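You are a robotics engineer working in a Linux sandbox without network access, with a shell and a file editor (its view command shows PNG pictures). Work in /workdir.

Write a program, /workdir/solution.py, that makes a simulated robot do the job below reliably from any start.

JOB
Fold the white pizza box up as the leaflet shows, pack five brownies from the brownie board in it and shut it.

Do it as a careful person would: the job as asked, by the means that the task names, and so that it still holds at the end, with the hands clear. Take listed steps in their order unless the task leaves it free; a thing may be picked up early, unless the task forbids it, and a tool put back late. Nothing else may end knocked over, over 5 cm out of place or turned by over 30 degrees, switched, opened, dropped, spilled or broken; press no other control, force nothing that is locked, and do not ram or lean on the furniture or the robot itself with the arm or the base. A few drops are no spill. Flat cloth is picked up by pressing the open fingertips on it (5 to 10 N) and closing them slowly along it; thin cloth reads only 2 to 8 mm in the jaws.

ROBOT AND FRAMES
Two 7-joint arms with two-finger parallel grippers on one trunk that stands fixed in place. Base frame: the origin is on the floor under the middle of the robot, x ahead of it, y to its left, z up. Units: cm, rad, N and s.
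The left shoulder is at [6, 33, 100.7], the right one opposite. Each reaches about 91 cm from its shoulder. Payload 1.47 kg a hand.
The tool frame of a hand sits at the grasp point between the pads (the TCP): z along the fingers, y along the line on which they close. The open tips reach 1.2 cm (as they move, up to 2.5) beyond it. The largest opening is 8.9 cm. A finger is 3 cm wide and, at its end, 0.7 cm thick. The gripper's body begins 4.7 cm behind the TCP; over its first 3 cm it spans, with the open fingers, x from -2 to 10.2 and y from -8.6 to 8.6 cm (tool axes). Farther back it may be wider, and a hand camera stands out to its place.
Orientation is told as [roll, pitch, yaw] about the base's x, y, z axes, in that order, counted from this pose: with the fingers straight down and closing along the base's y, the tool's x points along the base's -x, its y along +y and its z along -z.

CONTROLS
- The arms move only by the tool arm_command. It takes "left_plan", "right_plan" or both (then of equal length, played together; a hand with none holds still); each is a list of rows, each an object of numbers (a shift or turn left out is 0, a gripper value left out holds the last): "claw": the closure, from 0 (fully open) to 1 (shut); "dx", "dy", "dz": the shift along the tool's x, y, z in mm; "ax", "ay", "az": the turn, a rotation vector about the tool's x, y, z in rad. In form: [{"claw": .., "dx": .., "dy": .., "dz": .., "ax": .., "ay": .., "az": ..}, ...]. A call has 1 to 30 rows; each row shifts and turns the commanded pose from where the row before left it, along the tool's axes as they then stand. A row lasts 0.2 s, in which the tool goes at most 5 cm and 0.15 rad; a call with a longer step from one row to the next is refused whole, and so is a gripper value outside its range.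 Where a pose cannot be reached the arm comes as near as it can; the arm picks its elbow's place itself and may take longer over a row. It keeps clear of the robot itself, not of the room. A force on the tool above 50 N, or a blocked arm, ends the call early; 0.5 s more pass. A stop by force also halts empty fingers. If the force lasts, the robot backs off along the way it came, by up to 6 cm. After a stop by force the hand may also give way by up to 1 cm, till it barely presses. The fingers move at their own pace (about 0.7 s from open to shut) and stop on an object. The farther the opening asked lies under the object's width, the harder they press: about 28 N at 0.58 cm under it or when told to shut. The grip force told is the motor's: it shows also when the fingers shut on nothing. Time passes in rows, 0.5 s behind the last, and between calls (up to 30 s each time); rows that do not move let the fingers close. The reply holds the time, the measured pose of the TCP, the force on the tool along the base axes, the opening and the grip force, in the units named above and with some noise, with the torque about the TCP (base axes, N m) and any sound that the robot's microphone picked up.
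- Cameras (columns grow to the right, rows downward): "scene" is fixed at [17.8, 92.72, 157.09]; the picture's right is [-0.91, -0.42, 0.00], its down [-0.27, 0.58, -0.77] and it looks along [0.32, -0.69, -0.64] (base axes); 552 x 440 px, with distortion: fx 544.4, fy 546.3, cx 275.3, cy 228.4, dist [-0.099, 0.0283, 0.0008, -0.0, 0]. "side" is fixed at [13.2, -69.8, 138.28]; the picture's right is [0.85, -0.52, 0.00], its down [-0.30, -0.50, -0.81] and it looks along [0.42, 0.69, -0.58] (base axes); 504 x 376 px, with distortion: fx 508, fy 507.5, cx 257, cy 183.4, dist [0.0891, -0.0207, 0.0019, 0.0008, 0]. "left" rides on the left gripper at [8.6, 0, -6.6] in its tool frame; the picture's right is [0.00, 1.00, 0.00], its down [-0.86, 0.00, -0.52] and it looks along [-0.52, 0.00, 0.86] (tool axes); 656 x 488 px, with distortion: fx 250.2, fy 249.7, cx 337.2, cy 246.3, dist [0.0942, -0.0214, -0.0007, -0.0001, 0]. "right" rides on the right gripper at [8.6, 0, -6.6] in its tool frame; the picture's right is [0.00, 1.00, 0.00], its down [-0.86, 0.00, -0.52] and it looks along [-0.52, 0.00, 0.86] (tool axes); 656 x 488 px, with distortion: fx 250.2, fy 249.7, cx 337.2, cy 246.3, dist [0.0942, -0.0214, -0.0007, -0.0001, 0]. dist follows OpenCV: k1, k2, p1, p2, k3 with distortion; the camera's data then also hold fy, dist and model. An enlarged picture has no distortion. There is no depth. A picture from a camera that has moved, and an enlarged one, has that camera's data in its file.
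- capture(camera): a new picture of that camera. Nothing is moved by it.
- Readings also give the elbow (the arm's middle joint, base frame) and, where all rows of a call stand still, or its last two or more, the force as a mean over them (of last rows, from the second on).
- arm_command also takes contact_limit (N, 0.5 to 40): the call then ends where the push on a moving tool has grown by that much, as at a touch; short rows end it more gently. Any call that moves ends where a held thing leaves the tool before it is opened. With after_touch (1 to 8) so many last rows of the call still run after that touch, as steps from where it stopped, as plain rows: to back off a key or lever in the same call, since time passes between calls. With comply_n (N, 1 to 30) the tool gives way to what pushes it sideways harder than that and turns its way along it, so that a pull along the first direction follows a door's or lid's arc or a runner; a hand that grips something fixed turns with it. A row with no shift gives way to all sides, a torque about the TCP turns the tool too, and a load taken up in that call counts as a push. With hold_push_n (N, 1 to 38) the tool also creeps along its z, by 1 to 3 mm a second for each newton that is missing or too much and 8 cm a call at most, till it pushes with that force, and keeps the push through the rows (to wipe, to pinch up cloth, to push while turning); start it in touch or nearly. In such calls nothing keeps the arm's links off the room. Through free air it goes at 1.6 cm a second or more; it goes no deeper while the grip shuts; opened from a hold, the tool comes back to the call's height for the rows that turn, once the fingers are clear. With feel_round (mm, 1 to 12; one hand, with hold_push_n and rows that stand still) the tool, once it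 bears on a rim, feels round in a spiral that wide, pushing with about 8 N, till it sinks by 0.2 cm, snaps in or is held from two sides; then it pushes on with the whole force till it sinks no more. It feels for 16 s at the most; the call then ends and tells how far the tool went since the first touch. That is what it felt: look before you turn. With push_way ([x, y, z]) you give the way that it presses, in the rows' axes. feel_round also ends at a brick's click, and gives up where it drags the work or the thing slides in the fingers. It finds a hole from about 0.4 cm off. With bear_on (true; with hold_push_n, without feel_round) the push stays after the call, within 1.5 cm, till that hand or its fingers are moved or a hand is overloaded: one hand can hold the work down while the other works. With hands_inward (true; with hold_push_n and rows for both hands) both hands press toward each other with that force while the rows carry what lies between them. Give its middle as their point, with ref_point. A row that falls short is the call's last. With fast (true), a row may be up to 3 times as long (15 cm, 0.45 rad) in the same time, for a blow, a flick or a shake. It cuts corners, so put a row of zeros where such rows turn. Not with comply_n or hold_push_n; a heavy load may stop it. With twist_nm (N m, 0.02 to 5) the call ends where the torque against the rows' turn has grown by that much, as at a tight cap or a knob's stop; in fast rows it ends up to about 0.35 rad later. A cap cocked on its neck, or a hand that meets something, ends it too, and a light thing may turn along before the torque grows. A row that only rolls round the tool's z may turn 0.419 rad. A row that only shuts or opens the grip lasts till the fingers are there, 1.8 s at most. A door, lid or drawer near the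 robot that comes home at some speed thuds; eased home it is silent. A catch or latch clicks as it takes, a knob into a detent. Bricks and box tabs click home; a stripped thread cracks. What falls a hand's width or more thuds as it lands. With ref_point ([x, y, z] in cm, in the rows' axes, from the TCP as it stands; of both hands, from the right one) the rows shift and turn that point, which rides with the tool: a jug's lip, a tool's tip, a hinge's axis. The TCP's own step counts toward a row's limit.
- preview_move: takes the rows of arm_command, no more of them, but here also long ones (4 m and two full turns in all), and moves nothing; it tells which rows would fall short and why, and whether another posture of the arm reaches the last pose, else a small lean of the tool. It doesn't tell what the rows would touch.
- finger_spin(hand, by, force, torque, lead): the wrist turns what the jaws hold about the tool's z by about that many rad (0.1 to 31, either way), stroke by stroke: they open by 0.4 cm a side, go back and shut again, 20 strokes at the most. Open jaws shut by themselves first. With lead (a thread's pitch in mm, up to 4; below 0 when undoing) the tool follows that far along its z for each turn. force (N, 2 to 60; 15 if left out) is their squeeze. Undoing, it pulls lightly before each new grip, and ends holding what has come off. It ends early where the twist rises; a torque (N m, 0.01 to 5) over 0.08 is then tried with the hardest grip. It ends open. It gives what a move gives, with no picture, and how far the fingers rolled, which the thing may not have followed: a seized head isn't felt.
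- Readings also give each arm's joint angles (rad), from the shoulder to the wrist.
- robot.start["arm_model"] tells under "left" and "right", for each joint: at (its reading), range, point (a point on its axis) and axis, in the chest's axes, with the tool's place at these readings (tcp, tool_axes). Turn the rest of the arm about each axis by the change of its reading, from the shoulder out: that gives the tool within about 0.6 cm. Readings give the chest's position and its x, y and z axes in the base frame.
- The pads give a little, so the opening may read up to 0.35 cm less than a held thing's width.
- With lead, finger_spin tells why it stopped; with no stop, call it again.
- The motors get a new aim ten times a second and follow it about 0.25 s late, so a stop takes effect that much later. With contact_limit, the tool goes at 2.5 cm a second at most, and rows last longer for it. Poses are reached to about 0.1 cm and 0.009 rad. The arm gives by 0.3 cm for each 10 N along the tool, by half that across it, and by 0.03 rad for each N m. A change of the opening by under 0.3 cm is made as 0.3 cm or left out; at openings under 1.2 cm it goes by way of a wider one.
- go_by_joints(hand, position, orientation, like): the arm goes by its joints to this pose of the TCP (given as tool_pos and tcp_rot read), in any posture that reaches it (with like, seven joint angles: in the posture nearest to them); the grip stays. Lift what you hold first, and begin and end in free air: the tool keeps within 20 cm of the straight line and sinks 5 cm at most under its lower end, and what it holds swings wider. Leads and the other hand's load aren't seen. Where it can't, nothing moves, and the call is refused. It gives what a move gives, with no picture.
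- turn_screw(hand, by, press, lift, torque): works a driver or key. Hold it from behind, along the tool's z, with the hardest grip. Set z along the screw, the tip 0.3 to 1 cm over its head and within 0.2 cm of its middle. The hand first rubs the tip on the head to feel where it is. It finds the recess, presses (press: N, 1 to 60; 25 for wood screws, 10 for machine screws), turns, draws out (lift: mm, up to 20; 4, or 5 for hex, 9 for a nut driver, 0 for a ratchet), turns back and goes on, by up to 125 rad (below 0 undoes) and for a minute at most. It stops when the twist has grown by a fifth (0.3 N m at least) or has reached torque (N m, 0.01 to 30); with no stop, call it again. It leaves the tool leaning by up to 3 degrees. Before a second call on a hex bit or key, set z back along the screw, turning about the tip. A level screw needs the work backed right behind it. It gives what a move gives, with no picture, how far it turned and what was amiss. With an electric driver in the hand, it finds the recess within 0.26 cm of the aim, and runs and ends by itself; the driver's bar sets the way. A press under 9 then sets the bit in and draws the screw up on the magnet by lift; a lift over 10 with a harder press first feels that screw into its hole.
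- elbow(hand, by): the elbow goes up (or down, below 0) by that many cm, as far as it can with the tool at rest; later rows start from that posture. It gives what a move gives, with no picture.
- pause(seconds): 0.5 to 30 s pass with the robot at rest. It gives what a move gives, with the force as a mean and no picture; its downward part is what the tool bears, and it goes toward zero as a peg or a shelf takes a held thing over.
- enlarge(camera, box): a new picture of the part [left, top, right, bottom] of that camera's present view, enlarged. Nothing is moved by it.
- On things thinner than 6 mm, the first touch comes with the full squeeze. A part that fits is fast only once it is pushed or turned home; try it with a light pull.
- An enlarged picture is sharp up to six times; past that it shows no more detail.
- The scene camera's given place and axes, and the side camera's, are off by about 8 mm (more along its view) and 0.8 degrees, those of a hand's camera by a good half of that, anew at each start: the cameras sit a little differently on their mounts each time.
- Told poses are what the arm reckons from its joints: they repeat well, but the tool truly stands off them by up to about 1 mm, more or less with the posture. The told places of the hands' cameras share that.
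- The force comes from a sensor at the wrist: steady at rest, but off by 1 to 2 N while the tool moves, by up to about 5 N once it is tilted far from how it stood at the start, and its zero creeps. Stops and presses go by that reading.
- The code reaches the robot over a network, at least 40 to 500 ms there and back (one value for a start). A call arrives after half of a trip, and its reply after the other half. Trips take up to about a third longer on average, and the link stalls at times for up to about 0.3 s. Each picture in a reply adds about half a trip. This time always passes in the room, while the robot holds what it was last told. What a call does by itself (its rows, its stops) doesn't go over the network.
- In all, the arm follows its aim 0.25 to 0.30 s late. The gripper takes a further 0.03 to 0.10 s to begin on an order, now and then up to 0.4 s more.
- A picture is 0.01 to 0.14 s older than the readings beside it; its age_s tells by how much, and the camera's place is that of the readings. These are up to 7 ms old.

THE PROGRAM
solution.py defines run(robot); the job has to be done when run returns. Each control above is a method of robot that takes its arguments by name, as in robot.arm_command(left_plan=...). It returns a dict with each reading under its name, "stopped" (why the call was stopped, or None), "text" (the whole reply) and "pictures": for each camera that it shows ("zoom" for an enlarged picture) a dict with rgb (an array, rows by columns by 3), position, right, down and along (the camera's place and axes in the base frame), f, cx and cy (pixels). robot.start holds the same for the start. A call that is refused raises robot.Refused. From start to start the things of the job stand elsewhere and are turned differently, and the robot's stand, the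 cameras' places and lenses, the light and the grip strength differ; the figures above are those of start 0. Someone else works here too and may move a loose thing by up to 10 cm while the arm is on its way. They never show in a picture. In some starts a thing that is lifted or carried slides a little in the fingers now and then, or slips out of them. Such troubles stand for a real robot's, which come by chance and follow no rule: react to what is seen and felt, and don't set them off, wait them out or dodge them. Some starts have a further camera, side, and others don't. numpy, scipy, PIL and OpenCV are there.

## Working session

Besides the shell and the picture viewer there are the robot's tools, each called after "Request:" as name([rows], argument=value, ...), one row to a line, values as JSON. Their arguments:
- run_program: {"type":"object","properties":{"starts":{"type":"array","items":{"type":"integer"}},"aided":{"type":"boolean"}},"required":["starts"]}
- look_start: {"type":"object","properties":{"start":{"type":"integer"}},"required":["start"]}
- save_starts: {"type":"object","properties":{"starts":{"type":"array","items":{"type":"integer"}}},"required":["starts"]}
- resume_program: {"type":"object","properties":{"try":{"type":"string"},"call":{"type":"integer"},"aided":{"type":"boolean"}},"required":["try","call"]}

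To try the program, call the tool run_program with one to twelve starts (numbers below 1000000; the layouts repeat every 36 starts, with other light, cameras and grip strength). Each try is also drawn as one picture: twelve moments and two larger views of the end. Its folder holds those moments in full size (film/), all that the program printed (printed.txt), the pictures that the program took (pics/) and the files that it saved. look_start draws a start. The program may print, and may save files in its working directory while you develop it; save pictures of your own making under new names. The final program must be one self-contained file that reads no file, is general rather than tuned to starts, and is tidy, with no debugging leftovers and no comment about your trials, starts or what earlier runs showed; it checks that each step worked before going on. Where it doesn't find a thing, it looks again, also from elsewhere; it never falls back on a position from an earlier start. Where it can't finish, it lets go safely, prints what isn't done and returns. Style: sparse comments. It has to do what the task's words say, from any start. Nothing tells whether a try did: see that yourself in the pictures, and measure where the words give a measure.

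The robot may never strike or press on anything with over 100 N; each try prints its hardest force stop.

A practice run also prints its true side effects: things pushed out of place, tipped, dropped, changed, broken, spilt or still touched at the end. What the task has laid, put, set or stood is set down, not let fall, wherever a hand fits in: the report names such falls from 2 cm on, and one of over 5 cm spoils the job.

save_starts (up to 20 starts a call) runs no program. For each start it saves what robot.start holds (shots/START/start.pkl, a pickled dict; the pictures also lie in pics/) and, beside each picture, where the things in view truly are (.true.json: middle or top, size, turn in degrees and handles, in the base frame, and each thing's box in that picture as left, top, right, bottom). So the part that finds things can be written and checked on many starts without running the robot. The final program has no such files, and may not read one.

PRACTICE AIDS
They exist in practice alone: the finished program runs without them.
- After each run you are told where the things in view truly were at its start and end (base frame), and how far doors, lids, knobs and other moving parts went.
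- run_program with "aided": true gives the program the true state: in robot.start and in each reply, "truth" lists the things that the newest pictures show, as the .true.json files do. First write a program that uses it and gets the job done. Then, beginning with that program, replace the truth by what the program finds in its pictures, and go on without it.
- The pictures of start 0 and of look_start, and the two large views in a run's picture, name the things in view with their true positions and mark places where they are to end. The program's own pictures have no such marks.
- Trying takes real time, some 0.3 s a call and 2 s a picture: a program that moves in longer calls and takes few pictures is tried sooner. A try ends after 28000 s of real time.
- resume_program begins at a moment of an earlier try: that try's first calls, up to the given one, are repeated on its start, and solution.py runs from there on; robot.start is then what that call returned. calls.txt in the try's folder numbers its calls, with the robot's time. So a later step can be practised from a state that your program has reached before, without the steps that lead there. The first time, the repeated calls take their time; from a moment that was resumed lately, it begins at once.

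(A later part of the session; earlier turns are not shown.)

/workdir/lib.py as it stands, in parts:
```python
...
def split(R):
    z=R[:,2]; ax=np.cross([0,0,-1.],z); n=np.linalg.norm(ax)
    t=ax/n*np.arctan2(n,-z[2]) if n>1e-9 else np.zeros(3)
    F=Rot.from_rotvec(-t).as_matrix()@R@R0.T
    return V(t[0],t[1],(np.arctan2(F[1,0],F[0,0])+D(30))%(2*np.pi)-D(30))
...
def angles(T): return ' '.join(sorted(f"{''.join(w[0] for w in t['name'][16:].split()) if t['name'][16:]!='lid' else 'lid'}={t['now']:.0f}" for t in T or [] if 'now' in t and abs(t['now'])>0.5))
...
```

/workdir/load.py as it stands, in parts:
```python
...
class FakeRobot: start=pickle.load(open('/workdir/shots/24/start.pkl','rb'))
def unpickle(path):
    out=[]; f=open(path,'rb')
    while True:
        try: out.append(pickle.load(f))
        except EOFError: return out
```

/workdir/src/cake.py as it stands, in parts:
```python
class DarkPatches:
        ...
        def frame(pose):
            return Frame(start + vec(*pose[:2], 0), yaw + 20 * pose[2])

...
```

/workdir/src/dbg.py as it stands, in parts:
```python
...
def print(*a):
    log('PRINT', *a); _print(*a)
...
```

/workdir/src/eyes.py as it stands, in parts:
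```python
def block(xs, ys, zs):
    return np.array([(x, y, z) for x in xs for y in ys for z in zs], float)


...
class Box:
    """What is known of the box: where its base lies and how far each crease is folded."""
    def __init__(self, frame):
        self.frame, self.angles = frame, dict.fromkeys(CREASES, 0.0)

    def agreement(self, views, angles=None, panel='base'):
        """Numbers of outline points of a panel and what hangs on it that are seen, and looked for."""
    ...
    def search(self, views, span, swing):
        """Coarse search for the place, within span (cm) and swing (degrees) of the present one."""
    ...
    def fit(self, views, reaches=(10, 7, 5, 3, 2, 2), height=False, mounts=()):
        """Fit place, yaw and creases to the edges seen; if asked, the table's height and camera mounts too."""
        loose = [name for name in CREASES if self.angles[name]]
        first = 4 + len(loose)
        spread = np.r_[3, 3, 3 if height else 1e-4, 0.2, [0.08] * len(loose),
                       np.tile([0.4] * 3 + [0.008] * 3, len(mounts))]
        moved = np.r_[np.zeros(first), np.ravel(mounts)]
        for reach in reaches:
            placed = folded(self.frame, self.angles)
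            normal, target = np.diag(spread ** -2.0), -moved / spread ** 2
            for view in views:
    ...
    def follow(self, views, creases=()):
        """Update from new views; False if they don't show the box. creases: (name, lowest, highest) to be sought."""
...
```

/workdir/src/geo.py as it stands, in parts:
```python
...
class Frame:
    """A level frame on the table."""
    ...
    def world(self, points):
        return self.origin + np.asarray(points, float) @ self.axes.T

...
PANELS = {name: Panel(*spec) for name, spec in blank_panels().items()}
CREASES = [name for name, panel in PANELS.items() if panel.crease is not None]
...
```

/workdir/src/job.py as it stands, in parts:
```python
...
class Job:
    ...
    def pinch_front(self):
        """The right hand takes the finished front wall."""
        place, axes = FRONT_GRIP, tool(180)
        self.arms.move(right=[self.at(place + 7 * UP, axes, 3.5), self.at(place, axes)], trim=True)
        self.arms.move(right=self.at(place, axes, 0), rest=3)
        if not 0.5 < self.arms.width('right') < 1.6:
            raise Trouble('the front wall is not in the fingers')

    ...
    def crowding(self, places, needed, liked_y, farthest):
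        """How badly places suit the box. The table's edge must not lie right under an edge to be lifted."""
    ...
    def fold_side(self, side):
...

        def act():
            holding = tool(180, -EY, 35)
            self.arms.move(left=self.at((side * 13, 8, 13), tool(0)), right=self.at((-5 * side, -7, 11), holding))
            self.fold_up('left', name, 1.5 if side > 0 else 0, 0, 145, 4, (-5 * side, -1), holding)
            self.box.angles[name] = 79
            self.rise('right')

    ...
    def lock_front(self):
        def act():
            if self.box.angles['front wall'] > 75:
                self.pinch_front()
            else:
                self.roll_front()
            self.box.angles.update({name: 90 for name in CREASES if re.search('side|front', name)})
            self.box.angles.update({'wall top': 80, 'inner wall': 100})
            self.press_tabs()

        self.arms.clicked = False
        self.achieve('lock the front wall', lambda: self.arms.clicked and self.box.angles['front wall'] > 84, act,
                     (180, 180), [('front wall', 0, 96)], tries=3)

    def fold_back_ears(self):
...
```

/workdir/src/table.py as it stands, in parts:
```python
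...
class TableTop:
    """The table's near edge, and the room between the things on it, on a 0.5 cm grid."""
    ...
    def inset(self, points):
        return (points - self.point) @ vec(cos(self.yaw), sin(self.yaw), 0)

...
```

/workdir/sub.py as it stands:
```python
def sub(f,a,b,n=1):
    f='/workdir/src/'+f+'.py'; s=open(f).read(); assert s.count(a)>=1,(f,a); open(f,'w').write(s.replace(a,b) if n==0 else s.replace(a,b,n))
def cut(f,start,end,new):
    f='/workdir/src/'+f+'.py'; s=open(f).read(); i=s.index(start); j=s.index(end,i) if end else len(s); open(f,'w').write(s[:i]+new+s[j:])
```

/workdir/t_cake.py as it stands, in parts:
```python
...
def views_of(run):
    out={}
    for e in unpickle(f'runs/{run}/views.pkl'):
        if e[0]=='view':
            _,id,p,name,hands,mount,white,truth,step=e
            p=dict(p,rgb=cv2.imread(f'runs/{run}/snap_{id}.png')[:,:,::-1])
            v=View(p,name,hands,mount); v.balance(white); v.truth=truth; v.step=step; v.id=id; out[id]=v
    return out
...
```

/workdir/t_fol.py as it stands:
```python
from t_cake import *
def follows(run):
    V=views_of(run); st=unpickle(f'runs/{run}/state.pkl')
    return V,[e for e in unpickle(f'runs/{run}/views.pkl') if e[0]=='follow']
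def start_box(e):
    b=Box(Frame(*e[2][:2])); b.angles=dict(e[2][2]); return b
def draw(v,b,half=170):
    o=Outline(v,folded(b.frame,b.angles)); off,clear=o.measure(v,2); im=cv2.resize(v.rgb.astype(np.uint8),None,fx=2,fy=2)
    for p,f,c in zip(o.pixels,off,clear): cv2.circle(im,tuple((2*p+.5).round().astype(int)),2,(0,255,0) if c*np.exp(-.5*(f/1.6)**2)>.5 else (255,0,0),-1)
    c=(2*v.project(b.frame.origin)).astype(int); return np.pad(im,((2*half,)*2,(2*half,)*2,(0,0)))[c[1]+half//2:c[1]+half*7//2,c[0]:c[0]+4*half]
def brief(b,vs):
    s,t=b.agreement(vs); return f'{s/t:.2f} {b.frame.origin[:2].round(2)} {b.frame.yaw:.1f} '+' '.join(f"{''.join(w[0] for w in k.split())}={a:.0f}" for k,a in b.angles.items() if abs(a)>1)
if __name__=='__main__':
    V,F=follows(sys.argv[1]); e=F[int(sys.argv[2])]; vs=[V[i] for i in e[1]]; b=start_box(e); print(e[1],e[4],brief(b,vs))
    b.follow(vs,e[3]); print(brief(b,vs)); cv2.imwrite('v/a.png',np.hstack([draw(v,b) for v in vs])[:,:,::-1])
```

```bash
cd /workdir && ./T 105 138 0 200 | tail -12; ./T 105 138 1 200; echo ----; ./T 105 138 7 200 | head -30; echo; echo ==== 142; ./T 105 142 7 260
```

```text
== 0 find the flat box call 0 robot 0s real 0s
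[2] 10 l(45.38 17.19 21.69) F(0 0 -0) w8.88 r(52.16 -25.92 21.85) F(-0 0 0) w8.88   El[6,33,130,0.4,-0.2,-0.0] Er[11,-33,130,-1.8,0.0,2.0]
[3] 12 l(47.95 24.03 23.06) F(-1 -0 -0) w0.00 r(47.88 -7.97 22.90) F(0 -0 0) w0.00  
[6] 16 l(47.95 24.00 18.98) F(-0 0 -0) w0.00 r(47.94 -7.95 18.96) F(-0 0 0) w0.00   Er[11,-27,129,-1.7,-0.1,2.2]
[9] 22 r(-0.10 -3.97 1.96) F(-0 0 0) w0.00   Er[17,-13,120,-1.9,-0.7,2.5]
[10] 24 r(-0.01 -3.93 0.41) F(0 -0 0) w0.00  stopped in row 7 (right hand): the force on the tool changed by as much as was asked; the 
[11] 26 r(-0.02 -3.93 0.39) F(0 -0 7) w0.00  
[12] 27 r(0.03 -3.96 9.99) F(-0 -0 -1) w0.00  
[13] 29 l(2.93 17.03 17.05) F(-0 -0 -0) w0.00 r(3.04 -14.86 16.92) F(-0 -0 -0) w0.00   El[15,32,129,0.1,0.1,0.0] Er[15,-21,126,-1.9,-0.4,2.3]
[14] 33 straighten right[ 0.5  0.3  0.   1.8 -0.   1.1  0.5] l(2.92 17.03 17.05) F(-0 -0 -0) w0.00 r(3.06 -14.89 16.95) F(-0 -0 -0) w0.00
  LOOK True 250/262 0.2s at [51.73  7.97 73.8 ] -2.0 true ([51.7, 8.1, 74.1], -2.0) 
== 1 lay it out call 16 robot 33s real 39s
----

==== 142
== 7 front wall up and locked call 99 robot 186s real 274s
[100] 190 l(9.68 5.52 2.89) F(0 -0 0) w4.00   El[30,39,117,-0.4,0.8,0.6]
[101] 192 l(9.74 5.53 2.96) F(-0 -0 1) w0.32 g18.2  
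[102] 195 r(-6.79 -22.78 -0.18) F(1 0 -0) w8.87  
[103] 196 r(-6.83 -22.77 -1.00) F(-0 -0 0) w8.87  
[104] 199 r(-7.90 -9.50 4.85) F(1 -2 2) w8.87 g0.6 fw=74 iw=23 wt=12  Er[2,-12,121,2.0,0.7,-1.1]
[105] 200 l(9.37 5.69 3.05) F(1 2 -0) w0.29 g18.1 r(-5.79 -9.36 4.29) F(-1 -2 1) w8.93 ffe=89 fs=90 fw=85 iw=19 nfe=89 ns=85 wt=10 
[106] 202 r(-5.81 -8.17 4.13) F(-3 -5 3) w8.87 g0.5 fw=90 iw=22 wt=13 
[107] 202 r(-5.70 -7.52 3.80) F(-3 -5 5) w8.96 g1.0 |l F(2 4 0) iw=30 nfe=91 wt=26  Er[9,-13,123,1.6,0.6,-0.9]
[108] 203 r(-5.47 -7.33 3.31) F(-2 -4 5) w8.99 g1.1 |l F(2 4 0) ffe=92 wt=49 
[109] 204 r(-5.02 -5.56 3.34) F(-2 -3 3) w8.99 g1.5 wt=57 
[110] 206 r(-4.78 -5.68 2.71) F(-1 -1 7) w8.96 iw=28 nfe=94 ns=88 wt=78  Er[15,-15,123,1.2,0.6,-0.5]
[111] 206 r(-4.82 -5.78 2.42) F(-1 -0 7) w8.93 wt=92 
[112] 210 r(-0.92 -11.40 2.69) F(-3 1 3) w8.87 ffe=90 fw=87 nfe=89  Er[21,-20,123,0.7,0.6,-0.2]
[113] 211 r(-0.64 -9.48 3.53) F(-2 0 3) w5.05 g1.0 wt=95 
[114] 214 r(0.29 -8.44 2.69) F(-0 1 2) w3.19 iw=41 stopped in row 3 (right hand): the held thing left the tool; the commanded pose is now the
[115] 216 l(9.28 5.48 3.02) F(2 -1 2) w0.32 g18.3 r(0.46 -8.67 2.33) F(-2 1 3) w3.25 g1.2 iw=48 
[116] 217 r(1.20 -8.57 0.54) F(-1 2 3) w2.96 g0.9 iw=60 
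[117] 219 r(1.32 -9.02 0.53) F(-5 -3 4) w1.48 g20.5 fw=89 iw=103 wt=71 
[118] 221 r(1.25 -9.46 0.52) F(-3 4 3) w0.96 g20.5 |l F(3 -2 2) iw=108 
[119] 222 r(1.23 -9.45 0.52) F(-3 0 2) w0.96 g21.4 |l F(3 -2 2)  
[120] 223 l(9.24 5.37 2.94) F(-0 0 0) w3.48  
[121] 224 l(9.24 5.30 9.98) F(-0 0 0) w3.48   El[26,39,122,-0.5,0.6,0.7]
[122] 230 l(-6.88 -2.96 9.92) F(-0 0 0) w0.00 wt=73  El[11,30,130,0.1,0.0,0.4]
[123] 232 l(-6.95 -9.47 7.21) F(-0 0 -0) w0.00  
[124] 234 l(-6.89 -9.36 5.47) F(-0 0 7) w0.00   El[18,28,128,0.2,0.3,0.5]
[125] 235 l(-6.88 -9.36 5.43) F(-1 0 14) w0.00  
[126] 236 l(-6.87 -9.33 5.35) F(-0 0 19) w0.00 iw=105 
[127] 237 l(-6.86 -9.32 5.33) F(-1 1 26) w0.00 wt=76 
[128] 238 l(-6.89 -9.30 5.29) F(-1 2 30) w0.00 iw=100 wt=80  heard: click, click
[129] 240 l(-6.79 -2.96 10.97) F(-0 -0 0) w0.00   El[10,30,130,0.1,-0.0,0.4]
[130] 241 r(1.56 -9.62 0.28) F(0 -0 -0) w3.51  
[131] 242 r(1.75 -9.77 9.80) F(0 -0 -0) w3.51  
[132] 246 l(3.12 17.04 16.90) F(0 -1 -0) w0.00 r(3.25 -15.15 16.83) F(-0 0 0) w0.00   El[16,33,129,-0.1,0.2,0.2]
  LOOK True 229/271 0.9s at [55.    9.61 74.1 ] 1.0 true ([55.0, 9.7, 74.2], 1.0) ffe=89 fs=90 fw=81!90 iw=99 nfe=90 ns=90 wt=83
[135] 249 r(1.42 -9.50 2.29) F(-0 0 -0) w3.48  
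[136] 250 r(1.23 -9.42 2.48) F(0 -0 0) w0.96 g21.0  
[137] 254 l(-6.75 -2.94 9.96) F(-0 -0 0) w0.00  
[138] 256 l(-6.85 -9.38 7.12) F(0 -0 0) w0.00  
[139] 258 l(-6.86 -9.34 5.42) F(-1 0 4) w0.00  
[140] 259 l(-6.74 -2.93 11.01) F(0 0 -0) w0.00  
[141] 260 r(1.16 -9.38 2.51) F(0 0 0) w3.45 iw=98 
[142] 262 r(1.16 -9.43 9.97) F(0 0 -0) w3.45  
[143] 265 l(3.16 17.02 16.93) F(0 -1 0) w0.00 r(3.04 -15.04 17.07) F(0 -0 0) w0.00  
  LOOK True 231/276 0.9s at [54.82  9.27 74.1 ] 0.8 true ([54.8, 9.4, 74.2], 1.0) ffe=89 fs=90 fw=81!90 iw=100 nfe=90 ns=90 wt=84
[146] 268 r(1.22 -9.42 2.55) F(0 -0 -0) w3.48  
[147] 270 r(1.20 -9.28 2.54) F(1 -0 2) w0.96 g20.9  
[148] 274 l(-6.76 -2.97 9.94) F(0 0 -0) w0.00  
[149] 276 l(-6.78 -9.41 7.20) F(-0 0 0) w0.00  
[150] 278 l(-6.93 -9.38 5.46) F(-2 1 6) w0.00  
[151] 279 l(-6.80 -2.96 10.98) F(0 -0 0) w0.00   El[11,30,130,0.1,0.0,0.4]
[152] 281 r(1.19 -9.30 2.53) F(-0 0 0) w3.48  
[153] 282 r(1.17 -9.32 9.97) F(-0 0 0) w3.48  
[154] 285 l(3.13 16.97 16.93) F(1 -1 1) w0.00 r(3.05 -14.91 17.03) F(-0 1 0) w0.00   El[17,33,128,-0.1,0.2,0.2]
  LOOK True 233/276 0.9s at [54.81  9.05 74.1 ] 0.7 true ([54.8, 9.1, 74.2], 1.0) ffe=90 fs=90 fw=81!90 iw=100 nfe=90 ns=90 wt=85
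PRINT Stopped: could not lock the front wall. Not done: front wall up and locked, make room for the lid, back ears in, flap up, near wing up, far wing up, back wall up, pack five brownies, shut the lid
[157] 288 l(3.19 17.22 16.85) F(0 -1 1) w0.00 r(3.10 -14.59 17.03) F(-0 0 0) w0.00  
[158] 289 l(3.31 17.19 17.26) F(0 -1 0) w0.00 r(3.10 -14.51 17.55) F(-0 0 0) w0.00  
```

```bash
cd /workdir && cat load.py; cat t_tab.py; cat t_fol2.py | head -60
```

```text
import pickle,numpy as np
src=''.join(open(f'/workdir/src/{x}.py').read() for x in ('geo','eyes','table','cake','arms','job'))
exec(src)
class FakeRobot: start=pickle.load(open('/workdir/shots/24/start.pkl','rb'))
def unpickle(path):
    out=[]; f=open(path,'rb')
    while True:
        try: out.append(pickle.load(f))
        except EOFError: return out
from t_find import *
exec(open('src/table.py').read())
ims=[]
for s in range(36):
    st=pickle.load(open(f'shots/{s}/start.pkl','rb'))
    V=[View(st['pictures'][h],h,hands(st),np.zeros(6)) for h in HANDS]
    b=[t for t in truth(s) if t['name']=='white pizza box'][0]
    box=Box(Frame((*b['centre'][:2],74),b['yaw'])); box.fit(V,mounts=[v.mount for v in V])
    for v in V:
        w=box.white(v)
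        if w is not None: v.balance(w)
    T=TableTop(V,box)
    im=np.zeros((*T.room_grid.shape,3),np.uint8); im[T.inset(T.cells)>0]=(90,150,200); im[T.room_grid==0]=(0,0,200)
    loc=box.frame.local(T.cells); im[np.any([p.covers(loc) for p in PANELS.values()],0)]=255
    im=np.ascontiguousarray(im[::-1,::-1][20:,10:-10]); cv2.putText(im,str(s),(2,12),0,.45,(255,255,0),1); ims.append(im)
    e=T.point[0]
    sub=T.room_grid[:,np.searchsorted(T.Y,-5):np.searchsorted(T.Y,30)]; lf=T.X[np.argmax((sub==0).sum(1)>15)]
    print(s,'%.1f %.0f° lf %.0f in %.0f'%(e,np.degrees(T.inward[1]),lf-e,T.inset(box.frame.origin)),end=' | ')
cv2.imwrite('v/a.png',np.vstack([np.hstack(ims[i:i+6]) for i in range(0,36,6)]))
from t_fol import *
from multiprocessing import Pool
import re
LOCK={**{n:89.5 for n in CREASES if re.search('side|front',n)},'wall top':82,'inner wall':97}
def one(run):
    V,F=follows(run); out=[]; old=[l for l in open(f'runs/{run}/log.txt') if l.startswith('  LOOK')]
    for k,e in enumerate(F):
        if not re.search(sys.argv[1],e[4]): continue
        vs=[V[i] for i in e[1]]; T=[t for v in vs for t in v.truth or [] if t['name']=='white pizza box']
        m=re.search(r'(\d+)/(\d+) .* at \[ *(\S+) +(\S+) +\S+ *\] (\S+)',old[k]); o=[float(x) for x in m.groups()]
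        tr=np.r_[T[0]['centre'][:2],T[0]['yaw']] if T else np.array(o[2:])
        s=f'{run[4:]:8} {e[4][:9]:9} old {o[0]/o[1]:.2f} '+' '.join(f'{x:5.1f}' for x in o[2:]-tr)
        for lock in (0,1):
            b=start_box(e); t0=time.time()
            if lock: b.angles.update(LOCK); b.locked=LOCK
            b.follow(vs,() if lock and 'front' in e[4] else e[3]); a,t=b.agreement(vs)
            s+=f' | {a/t:.2f} '+' '.join(f'{x:5.1f}' for x in np.r_[b.frame.origin[:2],b.frame.yaw]-tr)+f' {time.time()-t0:.0f}s'
        out.append(s)
    return out
if __name__=='__main__':
    runs=sorted(x.split('/')[1] for p in sys.argv[2:] for x in glob.glob(f'runs/{p}*'))
    with Pool(2) as p: print('\n'.join(sum(p.map(one,runs,1),[])))
```

```bash
cd /workdir && cat t_fol.py; grep -h "LOOK" runs/0[7-9]*/log.txt runs/10*/log.txt 2>/dev/null | grep -oE "fw=[0-9]+(![0-9]+)?" | sort | uniq -c | sort -k1nr | head -30
```

```text
from t_cake import *
def follows(run):
    V=views_of(run); st=unpickle(f'runs/{run}/state.pkl')
    return V,[e for e in unpickle(f'runs/{run}/views.pkl') if e[0]=='follow']
def start_box(e):
    b=Box(Frame(*e[2][:2])); b.angles=dict(e[2][2]); return b
def draw(v,b,half=170):
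    o=Outline(v,folded(b.frame,b.angles)); off,clear=o.measure(v,2); im=cv2.resize(v.rgb.astype(np.uint8),None,fx=2,fy=2)
    for p,f,c in zip(o.pixels,off,clear): cv2.circle(im,tuple((2*p+.5).round().astype(int)),2,(0,255,0) if c*np.exp(-.5*(f/1.6)**2)>.5 else (255,0,0),-1)
    c=(2*v.project(b.frame.origin)).astype(int); return np.pad(im,((2*half,)*2,(2*half,)*2,(0,0)))[c[1]+half//2:c[1]+half*7//2,c[0]:c[0]+4*half]
def brief(b,vs):
    s,t=b.agreement(vs); return f'{s/t:.2f} {b.frame.origin[:2].round(2)} {b.frame.yaw:.1f} '+' '.join(f"{''.join(w[0] for w in k.split())}={a:.0f}" for k,a in b.angles.items() if abs(a)>1)
if __name__=='__main__':
    V,F=follows(sys.argv[1]); e=F[int(sys.argv[2])]; vs=[V[i] for i in e[1]]; b=start_box(e); print(e[1],e[4],brief(b,vs))
    b.follow(vs,e[3]); print(brief(b,vs)); cv2.imwrite('v/a.png',np.hstack([draw(v,b) for v in vs])[:,:,::-1])
    402 fw=88
    317 fw=89
    112 fw=90
    111 fw=87
     38 fw=91
     12 fw=92
      8 fw=86!90
      7 fw=78
      6 fw=86
      4 fw=81!90
      3 fw=79
      3 fw=83!90
      3 fw=85!90
      3 fw=93
      2 fw=78!90
      2 fw=81
      1 fw=100!90
      1 fw=74!90
      1 fw=75!90
      1 fw=77
      1 fw=77!90
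      1 fw=79!90
      1 fw=82
      1 fw=83
      1 fw=85
      1 fw=97
```

```bash
cd /workdir && grep -E "LOOK.*fw=[0-9]+!" runs/0[7-9]*/log.txt runs/10*/log.txt | cut -c1-230; grep -E "LOOK.*fw=(7[0-9]|8[0-5]|97) " runs/0[7-9]*/log.txt runs/10*/log.txt | cut -c1-230;  python3 t_fol.py 105_start142 -3
```

```text
runs/070_start31/log.txt:  LOOK True 261/338 0.7s at [49.87 10.44 74.06] -4.3 true ([49.9, 10.3, 74.1], -4.0) bw=19 fbe=85 ffe=90 fs=90 fW=91 flap=53 fw=85!90 iw=90!98 lid=-4 nbe=96 nfe=90 ns=88 nW=92 wt=98!82
runs/070_start31/log.txt:  LOOK True 134/164 0.2s at [49.98 10.42 74.06] -4.3 true ([49.9, 10.3, 74.1], -4.0) bw=18 fbe=86 ffe=90 fs=90 fW=92 flap=53!48 fw=85!90 iw=90!98 lid=-2 nbe=95 nfe=90 ns=87 nW=91 wt=105!82
runs/073_start43/log.txt:  LOOK True 274/339 0.6s at [49.4   0.88 73.94] -0.2 true ([49.4, 0.9, 74.1], 0.0) bw=18 fbe=94!90 ffe=90 fs=90 fW=94 flap=49 fw=86!90 iw=91!97 lid=-2 nbe=90 nfe=90 ns=89 nW=93 wt=97!82
runs/073_start46/log.txt:  LOOK True 278/353 0.6s at [51.35  0.91 74.07] -0.2 true ([51.4, 0.9, 74.1], 0.0) bw=18 fbe=92 ffe=90 fs=90 fW=93 flap=52 fw=86!90 iw=88!97 lid=-2 nbe=90 nfe=90 ns=89 nW=93 wt=101!82
runs/073_start47/log.txt:  LOOK True 281/366 1.8s at [53.47  1.13 74.03] -0.2 true ([53.5, 1.0, 74.2], 0.0) fbe=92 ffe=90 fs=90 fw=86!90 iw=93!97 nbe=89 nfe=90 ns=88 wt=96!82
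runs/073_start47/log.txt:  LOOK True 286/368 0.8s at [53.44  1.15 74.03] -0.2 true ([53.5, 1.0, 74.2], 0.0) fbe=92 ffe=91 fs=90 flap=53 fw=86!90 iw=90!97 nbe=89 nfe=90 ns=89 wt=98!82
runs/073_start47/log.txt:  LOOK True 240/323 1.0s at [53.26  1.18 74.03] -1.0 true ([53.3, 1.0, 74.2], -1.0) fbe=92 ffe=91 fs=89 fW=93 flap=52 fw=86!90 iw=90!97 nbe=88 nfe=90 ns=89 nW=92 wt=98!82
runs/073_start47/log.txt:  LOOK True 268/367 0.5s at [53.32  1.48 74.03] -1.0 true ([53.4, 1.1, 74.1], -1.0) bw=18 fbe=94!90 ffe=91 fs=90 fW=93 flap=55 fw=83!90 iw=90!97 lid=-2 nbe=91 nfe=90 ns=89 nW=91 wt=101!82
runs/073_start47/log.txt:  LOOK True 250/354 1.0s at [53.4   1.48 74.03] -1.8 true ([53.5, 1.3, 74.1], -2.0) bw=88 fbe=91 ffe=87 fs=90 fW=93 flap=88!85 fw=86!90 iw=87!97 lid=95 nbe=89 nfe=90 ns=97 nW=90 wt=101!82
runs/073_start51/log.txt:  LOOK True 163/188 0.9s at [54.56 10.09 74.01] -1.2 true ([54.5, 10.1, 74.2], -2.0) ffe=89 fs=87 fw=83!90 iw=8!103 nfe=79!90 ns=87 wt=-1!76
runs/073_start54/log.txt:  LOOK True 215/248 0.9s at [52.54  1.11 73.82] -3.6 true ([52.6, 1.1, 74.2], -3.0) fbe=89 ffe=90 fs=89 flap=44 fw=81!90 iw=94!98 nbe=89 nfe=90 ns=89 nW=93 wt=93!81
runs/073_start54/log.txt:  LOOK True 234/284 0.9s at [52.65  1.03 73.82] -3.3 true ([52.6, 1.0, 74.2], -3.0) fbe=89 ffe=89 fs=90 fW=96 flap=45 fw=77!90 iw=94!98 nbe=88 nfe=90 ns=89 nW=93 wt=93!81
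runs/073_start54/log.txt:  LOOK True 250/326 0.6s at [52.74  1.21 73.82] -3.7 true ([52.8, 0.9, 74.1], -4.0) bw=17 fbe=93!89 ffe=93!90 fs=90 fW=96 flap=54 fw=74!90 iw=95!98 lid=-1 nbe=91 nfe=96 ns=89 nW=92 wt=92!81
runs/073_start54/log.txt:  LOOK True 240/322 0.9s at [52.76  0.81 73.82] -3.5 true ([52.8, 0.9, 74.1], -4.0) bw=88 fbe=90 ffe=100!90 fs=90 fW=91 flap=88 fw=78!90 iw=91!97 lid=95 nbe=89 nfe=104!90 ns=96 nW=90 wt=90!82
runs/076_start58/log.txt:  LOOK True 274/349 0.6s at [49.98  9.69 74.07] -3.0 true ([50.0, 9.6, 74.1], -3.0) bw=18 fbe=88 ffe=91 fs=90 fW=93 flap=53 fw=86!90 iw=96 lid=-2 nbe=95 nfe=90 ns=89 nW=92 wt=92!81
runs/076_start61/log.txt:  LOOK True 251/340 0.6s at [53.37  1.3  73.95] -1.1 true ([53.5, 1.0, 74.1], -1.0) bw=18 fbe=93!89 ffe=90 fs=89 fW=94 flap=56 fw=83!90 iw=91!97 lid=-3 nbe=94 nfe=90 ns=89 nW=92 wt=99!82
runs/085_start108/log.txt:  LOOK True 169/230 15.5s at [44.25  2.03 73.97] -0.6 true ([44.2, 2.0, 74.1], -1.0) bw=50 fbe=89 ffe=89 fs=89 fW=93 flap=45!48 fw=75!90 iw=85 lid=47 nbe=87 nfe=90 ns=90 nW=92 wt=93!82
runs/085_start108/log.txt:  LOOK True 121/173 14.3s at [45.71  0.04 73.97] -3.7 true ([45.6, -0.3, 74.1], -3.0) bw=53!48 fbe=92 ffe=95!90 fs=88 fW=93 flap=45!48 fw=79!90 iw=85!97 lid=45!49 nbe=96 nfe=95 ns=89 nW=92 wt=93!82
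runs/087_start108/log.txt:  LOOK True 183/275 13.0s at [44.22  0.34 73.97] -0.3 true ([44.2, 0.2, 74.1], 0.0) bw=52 fbe=91 ffe=91 fs=89 fW=94 flap=46!59 fw=85!90 iw=84!97 lid=37!41 nbe=90 nfe=90 ns=90 nW=95 wt=95!82
runs/087_start108/log.txt:  LOOK True 189/260 11.7s at [44.27 -0.49 73.97] -0.9 true ([44.2, -0.6, 74.1], -1.0) bw=53 fbe=90 ffe=91 fs=89 fW=94 flap=46!67 fw=100!90 iw=84!97 lid=39!43 nbe=89 nfe=90 ns=90 nW=94 wt=94!82
runs/088_start108/log.txt:  LOOK True 199/284 11.4s at [44.28  0.86 73.97] -0.3 true ([44.3, 0.7, 74.1], 0.0) bw=52 fbe=90 ffe=90 fs=89 fW=94 flap=45!52 fw=86!90 iw=84!97 lid=38!42 nbe=89 nfe=90 ns=90 nW=94 wt=94!82
runs/088_start108/log.txt:  LOOK True 211/295 12.4s at [44.32  0.39 73.97] -0.3 true ([44.3, 0.5, 74.1], 0.0) bw=87 fbe=90 ffe=89 fs=90 fW=94 flap=88 fw=78!90 iw=84!97 lid=95 nbe=89 nfe=90 ns=98 nW=90 wt=92!82
runs/105_start142/log.txt:  LOOK True 229/271 0.9s at [55.    9.61 74.1 ] 1.0 true ([55.0, 9.7, 74.2], 1.0) ffe=89 fs=90 fw=81!90 iw=99 nfe=90 ns=90 wt=83
runs/105_start142/log.txt:  LOOK True 231/276 0.9s at [54.82  9.27 74.1 ] 0.8 true ([54.8, 9.4, 74.2], 1.0) ffe=89 fs=90 fw=81!90 iw=100 nfe=90 ns=90 wt=84
runs/105_start142/log.txt:  LOOK True 233/276 0.9s at [54.81  9.05 74.1 ] 0.7 true ([54.8, 9.1, 74.2], 1.0) ffe=90 fs=90 fw=81!90 iw=100 nfe=90 ns=90 wt=85
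runs/070_start31/log.txt:  LOOK True 134/166 0.2s at [50.   10.51 74.06] -4.3 true ([49.9, 10.3, 74.1], -4.0) bw=19 fbe=86 ffe=90 fs=90 fW=92 flap=53!48 fw=85 iw=90!98 lid=-3 nbe=95 nfe=90 ns=86 nW=91 wt=102!82
runs/073_start54/log.txt:  LOOK True 121/187 0.1s at [52.78  1.02 73.82] -3.7 true ([52.8, 0.9, 74.1], -4.0) bw=16 fbe=90 ffe=93 fs=91 fW=95 flap=54!48 fw=78 iw=94!98 nbe=89 nfe=98 ns=89 nW=92 wt=92!81
runs/073_start54/log.txt:  LOOK True 114/179 0.2s at [52.76  1.01 73.82] -3.8 true ([52.8, 0.9, 74.1], -4.0) bw=16 fbe=90 ffe=93 fs=91 fW=95 flap=54!48 fw=78 iw=93!98 lid=1 nbe=89 nfe=98 ns=89 nW=92 wt=91!81
runs/073_start54/log.txt:  LOOK True 116/184 0.2s at [52.78  1.05 73.82] -3.6 true ([52.8, 0.9, 74.1], -4.0) bw=16 fbe=90 ffe=93 fs=91 fW=95 flap=54!48 fw=78 iw=92!98 lid=1 nbe=89 nfe=98 ns=89 nW=93 wt=90!81
runs/073_start54/log.txt:  LOOK True 119/187 0.2s at [52.8   1.03 73.82] -3.7 true ([52.8, 0.9, 74.1], -4.0) bw=16 fbe=89 ffe=93 fs=91 fW=95 flap=54!48 fw=78 iw=92!98 nbe=89 nfe=98 ns=88 nW=93 wt=90!81
runs/073_start54/log.txt:  LOOK True 117/179 0.2s at [52.77  1.05 73.82] -3.7 true ([52.8, 0.9, 74.1], -4.0) bw=16 fbe=89 ffe=93 fs=91 fW=95 flap=54!48 fw=78 iw=91!98 lid=1 nbe=89 nfe=99 ns=89 nW=93 wt=90!81
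runs/073_start54/log.txt:  LOOK True 87/143 0.2s at [52.79  1.04 73.82] -3.7 true ([52.8, 0.9, 74.1], -4.0) bw=16 fbe=90 ffe=93 fs=90 fW=95 flap=54!48 fw=78 iw=91!98 nbe=89 nfe=103 ns=89 nW=92 wt=90!81
runs/081_start101/log.txt:  LOOK True 241/330 9.2s at [49.    0.96 73.98] 0.4 true [] bw=88 fbe=91 ffe=90 fs=90 fW=93 flap=88 fw=81 iw=101 lid=95 nbe=92 nfe=90 ns=92 nW=90 wt=88
runs/081_start108/log.txt:  LOOK True 98/184 8.7s at [45.38  2.94 73.97] -3.7 true [] bw=89 fbe=89 ffe=90 fs=90 fW=96 flap=47 fw=97 iw=87 lid=10 nbe=89 nfe=90 ns=89 nW=102 wt=91
runs/081_start110/log.txt:  LOOK True 248/328 9.6s at [53.06  1.13 73.94] -0.3 true [] bw=88 fbe=93 ffe=99 fs=90 fW=90 flap=88 fw=79 iw=96 lid=95 nbe=90 nfe=90 ns=96 nW=90 wt=91
runs/090_start115/log.txt:  LOOK True 266/325 8.2s at [49.55  0.93 74.  ] -0.5 true [] fbe=89 ffe=90 fs=90 fw=82 iw=96 nbe=91 nfe=90 ns=90 wt=78
runs/090_start115/log.txt:  LOOK True 265/335 0.7s at [49.55  0.91 74.  ] -0.4 true [] fbe=91 ffe=91 fs=90 flap=51 fw=81 iw=93 nbe=91 nfe=90 ns=90 wt=78
runs/090_start115/log.txt:  LOOK True 240/287 1.0s at [49.46  0.84 74.  ] -0.8 true [] fbe=89 ffe=92 fs=89 flap=44 fw=78 iw=94 nbe=91 nfe=90 ns=89 nW=95 wt=83
runs/090_start115/log.txt:  LOOK True 248/306 1.0s at [49.52  0.87 74.  ] -0.5 true [] fbe=89 ffe=92 fs=89 fW=94 flap=43 fw=77 iw=95 nbe=91 nfe=100 ns=89 nW=95 wt=86
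runs/090_start115/log.txt:  LOOK True 256/322 3.5s at [49.8   0.85 74.  ] -0.4 true [] bw=17 fbe=90 ffe=92 fs=90 fW=93 flap=47 fw=79 iw=95 lid=-1 nbe=91 nfe=100 ns=90 nW=96 wt=89
runs/090_start129/log.txt:  LOOK True 226/269 3.8s at [54.18  9.78 73.98] 0.1 true [] ffe=89 fs=90 fw=79 iw=101 nfe=90 ns=88 wt=83
runs/090_start130/log.txt:  LOOK True 270/338 0.6s at [48.56  1.18 73.97] -0.3 true [] bw=18 fbe=92 ffe=90 fs=90 fW=95 flap=49 fw=83 iw=95 lid=-1 nbe=90 nfe=90 ns=90 nW=95 wt=72
['133l', '134r'] front wall up and locked 0.28 [54.29 10.03] 0.9 fw=90 wt=80 iw=100 ns=90 nfe=90 fs=90 ffe=90
0.84 [55.    9.61] 1.0 fw=81 wt=83 iw=99 ns=90 nfe=90 fs=90 ffe=89
```

View /workdir/v/a.png

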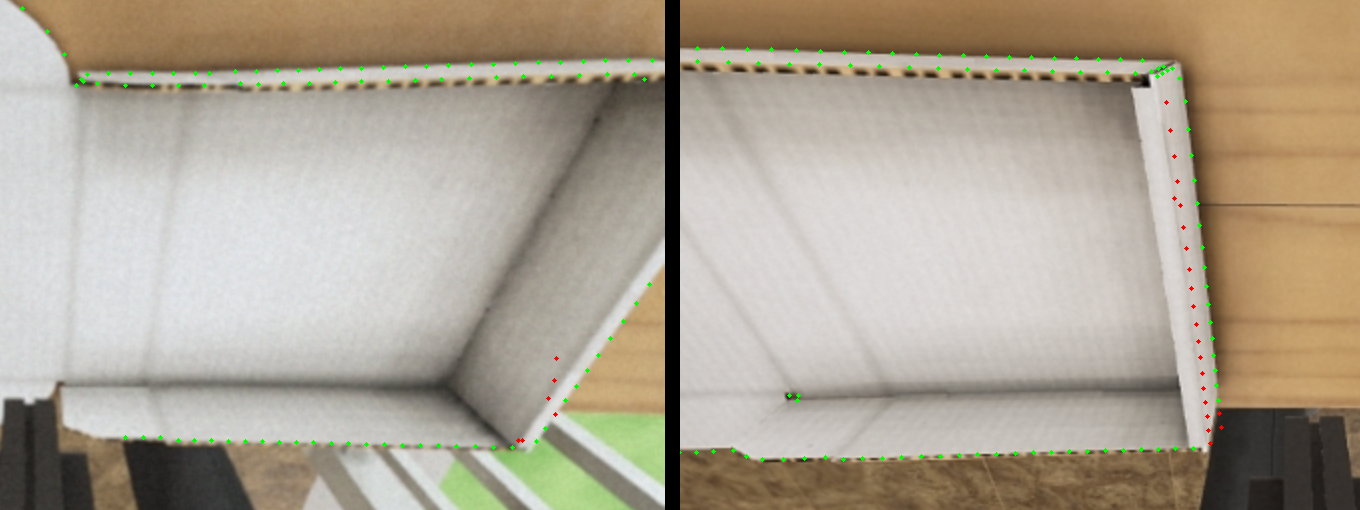

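```bash
cd /workdir && for d in runs/0[6-9]* runs/10*; do [ -f $d/log.txt ] || continue; awk -v d=$d '/^== /{p=($2==7 && /locked/)} p && /heard.*click/{c=1} p && /LOOK/{match($0,/fw=[-0-9!]+/); printf "%s click=%d %s; ", substr(d,6), c, substr($0,RSTART,RLENGTH); n++} END{if(n) print ""}' $d/log.txt; done | grep -vE "^[^;]*click=1 fw=(8[6-9]|9[0-3]); $"; echo; ./T 090 129 7 200 | tail -32
```

```text
073_start51 click=0 fw=83!90; 
075_start51 click=0 fw=90; 075_start51 click=1 fw=89; 
090_start129 click=1 fw=79; 090_start129 click=1 fw=93; 
105_start142 click=1 fw=81!90; 105_start142 click=1 fw=81!90; 105_start142 click=1 fw=81!90; 

[119] 220 r(-0.88 -11.38 2.70) F(-2 2 2) w8.88 g1.4   Er[21,-20,123,0.8,0.5,-0.2]
[120] 221 r(-0.55 -9.39 3.53) F(-2 1 3) w5.04 g1.5  
[121] 224 r(0.41 -8.39 2.67) F(-1 0 1) w3.24 g1.7  stopped in row 3 (right hand): the held thing left the tool; the commanded pose is now the
[122] 225 l(9.18 5.35 2.93) F(1 -3 -0) w0.32 g25.0 r(0.30 -8.57 2.66) F(-1 3 1) w3.24 g1.6  
[123] 226 r(1.11 -8.44 1.08) F(-0 2 2) w2.96 g1.5  
[124] 228 r(1.24 -8.99 1.02) F(-3 -2 3) w0.96 g28.0  
[125] 229 r(1.22 -9.21 1.00) F(-4 1 4) w0.96 g27.9  
[126] 231 l(9.31 5.66 2.96) F(0 0 -0) w3.48  
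[127] 232 l(9.27 5.75 9.93) F(0 -0 -1) w3.48   El[25,35,123,-0.2,0.5,0.4]
[128] 238 l(-6.88 -2.89 9.99) F(0 -0 -0) w0.00   El[11,30,130,0.4,0.0,0.2]
[129] 240 l(-6.90 -9.35 7.20) F(1 -0 -0) w0.00  
[130] 242 l(-6.85 -9.31 5.67) F(-3 2 10) w0.00   El[16,27,128,0.4,0.2,0.3]
[131] 243 l(-6.84 -9.33 5.65) F(-5 3 19) w0.00  
[132] 244 l(-6.84 -9.34 5.64) F(-4 3 25) w0.00  
[133] 245 l(-6.85 -9.35 5.63) F(-4 3 31) w0.00  
[134] 246 l(-6.86 -9.34 5.60) F(-5 3 36) w0.00  
[135] 247 l(-6.85 -9.33 5.54) F(-4 3 38) w0.00   heard: click, click
[136] 248 l(-6.76 -2.98 10.91) F(0 0 0) w0.00   El[10,30,130,0.4,-0.0,0.2]
[137] 250 r(1.45 -9.48 1.13) F(0 -0 -0) w3.52  
[138] 251 r(1.56 -9.52 10.26) F(0 -0 0) w3.52  
[139] 255 l(3.15 16.98 16.99) F(-0 -1 0) w0.00 r(3.15 -15.17 17.24) F(0 -0 -0) w0.00   El[16,32,129,0.1,0.2,-0.0]
  LOOK True 226/269 3.8s at [54.18  9.78 73.98] 0.1 true [] ffe=89 fs=90 fw=79 iw=101 nfe=90 ns=88 wt=83
[142] 261 r(1.34 -9.48 2.71) F(0 -0 -0) w3.48  
[143] 262 r(1.28 -9.31 2.72) F(0 -1 3) w0.96 g28.4  
[144] 266 l(-6.78 -2.95 9.92) F(0 -0 -0) w0.00 |r F(-2 -0 5)  
[145] 268 l(-6.77 -9.49 7.12) F(0 0 -0) w0.00 |r F(-2 -1 5)  
[146] 270 l(-6.89 -9.32 5.66) F(-2 1 10) w0.00 |r F(-0 -0 4)  
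[147] 272 l(-6.70 -3.00 10.96) F(0 0 0) w0.00  
[148] 274 r(1.27 -9.32 2.68) F(-0 0 -0) w3.44  
[149] 275 r(1.31 -9.29 10.12) F(-0 -0 0) w3.44  
[150] 278 l(3.23 16.99 16.98) F(-0 -2 0) w0.00 r(3.01 -15.01 17.04) F(0 0 -0) w0.00  
  LOOK True 238/307 5.0s at [54.11  9.68 73.98] -0.1 true [] ffe=90 fs=90 fw=93 iw=100 nfe=90 ns=88 wt=76
```

```bash
cd /workdir && nproc && cat > t_fix.py <<'E'
from t_fol import *
from multiprocessing import Pool
import re
LOCK={'front wall':89.5,'wall top':82,'inner wall':97,'near front ear':90,'far front ear':90}
def one(run):
    V,F=follows(run); out=[]
    for k,e in enumerate(F):
        if not re.search('locked|make room|back ears|flap|wing|back wall|pack',e[4]): continue
        vs=[V[i] for i in e[1]]; T=[t for v in vs for t in v.truth or [] if t['name']=='white pizza box']
        if not T: continue
        tr=np.r_[T[0]['centre'][:2],T[0]['yaw']]; row=[]
        for lock in (0,1):
            b=start_box(e); b.fixed=set()
            if lock: b.angles.update(LOCK); b.fixed=set(LOCK)
            b.follow(vs,() if lock and 'locked' in e[4] else e[3]); a,t=b.agreement(vs)
            row+=[a/t,*(np.r_[b.frame.origin[:2],b.frame.yaw]-tr)]
        out.append((run,e[4],row))
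    return out
if __name__=='__main__':
    runs=sorted(x.split('/')[1] for p in sys.argv[1:] for x in glob.glob(f'runs/{p}*'))
    with Pool(2) as p: R=sum(p.map(one,runs,1),[])
    A=np.array([r[2] for r in R]); np.set_printoptions(precision=3,suppress=True,linewidth=200)
    print(len(A)); print('mean',A.mean(0)); print('std',A.std(0)); print('max',np.abs(A).max(0)); print('min',A.min(0))
    for r in R:
        a=np.array(r[2])
        if np.abs(a[[1,2,5,6]]).max()>.28 or a[4]<.66: print(r[0],r[1][:12],a)
E
python3 - <<'E'
from sub import *
sub('eyes',"        self.frame, self.angles = frame, dict.fromkeys(CREASES, 0.0)\n","        self.frame, self.angles, self.fixed = frame, dict.fromkeys(CREASES, 0.0), set()\n")
sub('eyes',"loose = [name for name in CREASES if self.angles[name]]","loose = [name for name in CREASES if self.angles[name] and name not in self.fixed]")
E
time OMP_NUM_THREADS=1 python3 t_fix.py 073 076 105
```

```text
2
302
mean [ 0.816 -0.027  0.025  0.072  0.791 -0.028 -0.023  0.057]
std [0.036 0.073 0.083 0.31  0.024 0.074 0.085 0.31 ]
max [0.903 0.296 0.32  0.785 0.848 0.279 0.252 0.798]
min [ 0.672 -0.296 -0.155 -0.672  0.7   -0.279 -0.252 -0.667]
076_start68 pack five br [ 0.707 -0.296  0.32  -0.054  0.7    0.05   0.073  0.289]
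076_start68 pack five br [ 0.736 -0.237  0.303  0.085  0.739 -0.23   0.068  0.107]
076_start68 pack five br [ 0.739 -0.237  0.282  0.063  0.738 -0.243  0.072  0.033]
real	7m46.925s
user	13m22.357s
sys	0m9.971s
```

```bash
cd /workdir && python3 - <<'E'
from sub import *
sub('eyes',"        self.frame, self.angles, self.fixed = frame, dict.fromkeys(CREASES, 0.0), set()\n","        self.frame, self.angles = frame, dict.fromkeys(CREASES, 0.0)\n")
sub('eyes',"loose = [name for name in CREASES if self.angles[name] and name not in self.fixed]","loose = [name for name in CREASES if self.angles[name]]")
sub('job',"""        def act():
            if self.box.angles['front wall'] > 75:
                self.pinch_front()""","""        def standing():
            return self.box.angles['front wall'] > 70

        def act():
            if standing():
                self.pinch_front()""")
sub('job',"""lambda: self.arms.clicked and self.box.angles['front wall'] > 84, act,
                     (180, 180), [('front wall', 0, 96)], tries=3)
""","""lambda: self.arms.clicked and standing(), act, (180, 180),
                     [('front wall', 0, 96)], tries=3)
        self.box.angles['front wall'] = 90
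""")
E
cat t_cake.py | head -30
cat > t_room.py <<'E'
from t_cake import *
def job_of(run,index=1):
    st=[s for s in unpickle(f'runs/{run}/state.pkl') if s['index']==index][0]
    job=Job(FakeRobot()); job.arms.__dict__.update(st['arms']); job.box=Box(Frame(*st['box'][:2])); job.box.angles=st['box'][2]
    job.table=TableTop.__new__(TableTop); job.table.point,job.table.yaw,g=st['table']; job.table.room_grid=g.astype(float)
    return job
def picture(job,frames,k=3):
    T=job.table; cells=block(T.X,T.Y,[74]).reshape(len(T.X),len(T.Y),3)
    im=np.zeros((*T.room_grid.shape,3),np.uint8); im[T.inset(cells)>0]=(90,150,200); im[T.room_grid==0]=(0,0,200)
    im=cv2.resize(im,None,fx=k,fy=k,interpolation=0)
    for f,col in frames:
        for p in PANELS.values():
            w=f.world(p.corners); cv2.polylines(im,[np.int32(np.c_[(w[:,1]-T.Y[0])*2*k+k/2,(w[:,0]-T.X[0])*2*k+k/2])],True,col,1)
    return np.ascontiguousarray(im[::-1,::-1][20*k:-10*k,20*k:-30*k])
if __name__=='__main__':
    job=job_of(sys.argv[1])
    places = block(np.arange(36, 62, 0.5), np.arange(-6, 20), [74]); c=job.crowding(places,job.FLAT_ROOM,10,68)
    goal=Frame(places[c.argmin()],job.table.yaw); print(job.box.frame.origin,job.box.frame.yaw,goal.origin,goal.yaw,c.min(),job.crowding(job.box.frame.origin[None],job.FLAT_ROOM,10,68))
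    V=views_of(sys.argv[1]); im=picture(job,[(job.box.frame,(255,255,255)),(goal,(0,255,0))])
    v=V[sys.argv[2]].rgb[:,:,::-1].astype(np.uint8); cv2.imwrite('v/a.png',np.hstack([im,cv2.resize(v,None,fx=im.shape[0]/v.shape[0],fy=im.shape[0]/v.shape[0])]))
E
python3 t_room.py 105_start138 016r
```

```text
from load import *
import sys,time,glob,json
def views_of(run):
    out={}
    for e in unpickle(f'runs/{run}/views.pkl'):
        if e[0]=='view':
            _,id,p,name,hands,mount,white,truth,step=e
            p=dict(p,rgb=cv2.imread(f'runs/{run}/snap_{id}.png')[:,:,::-1])
            v=View(p,name,hands,mount); v.balance(white); v.truth=truth; v.step=step; v.id=id; out[id]=v
    return out
def report(v,T):
    t0=time.time(); P=DarkPatches(v); out=list(P.brownies(vec(58,-15,75),40))
    s=''
    for f,seen in out:
        c=min(T,key=lambda t:np.linalg.norm(f.origin-t['centre'])); e=f.origin+(0,0,.9)-c['centre']
        r,g,b=np.median(v.at(v.colour,v.project(f.world(P.TOP))),0)
        s+=f" [{np.linalg.norm(e[:2]):.1f} {(f.yaw-c['yaw']+45)%90-45:.0f} s{seen:.2f} {r/g:.1f} {g/v.light:.2f}]"
    vis=sum(P.rim(Frame(np.subtract(t['centre'],(0,0,.9)),t['yaw']))[1].mean()>.9 for t in T)
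    return f'{len(out)}/{vis}'+s
if __name__=='__main__':
  if sys.argv[1]=='shots':
    for s in range(36):
        st=pickle.load(open(f'shots/{s}/start.pkl','rb')); T=json.load(open(f'shots/{s}/pics/000_right.true.json')); T=[x for x in T.values() if isinstance(x,list) and x and isinstance(x[0],dict)]; T=T[0] if T else []
        T=[t for t in T if t['name']=='brownie']
        R=type('R',(),{'start':st}); j=Job(R); v=j.view('right',st)
        if T: print(s,report(v,T))
  else:
    for id,v in views_of(sys.argv[1]).items():
        T=[t for t in v.truth or [] if t['name']=='brownie']
        if T and 'pack' in v.step: print(id,report(v,T))
[51.75930007  8.0288239  73.95800498] -1.9546764622658315 [51.5 11.  74. ] 0.0 0.0775 [1.92539059]
```

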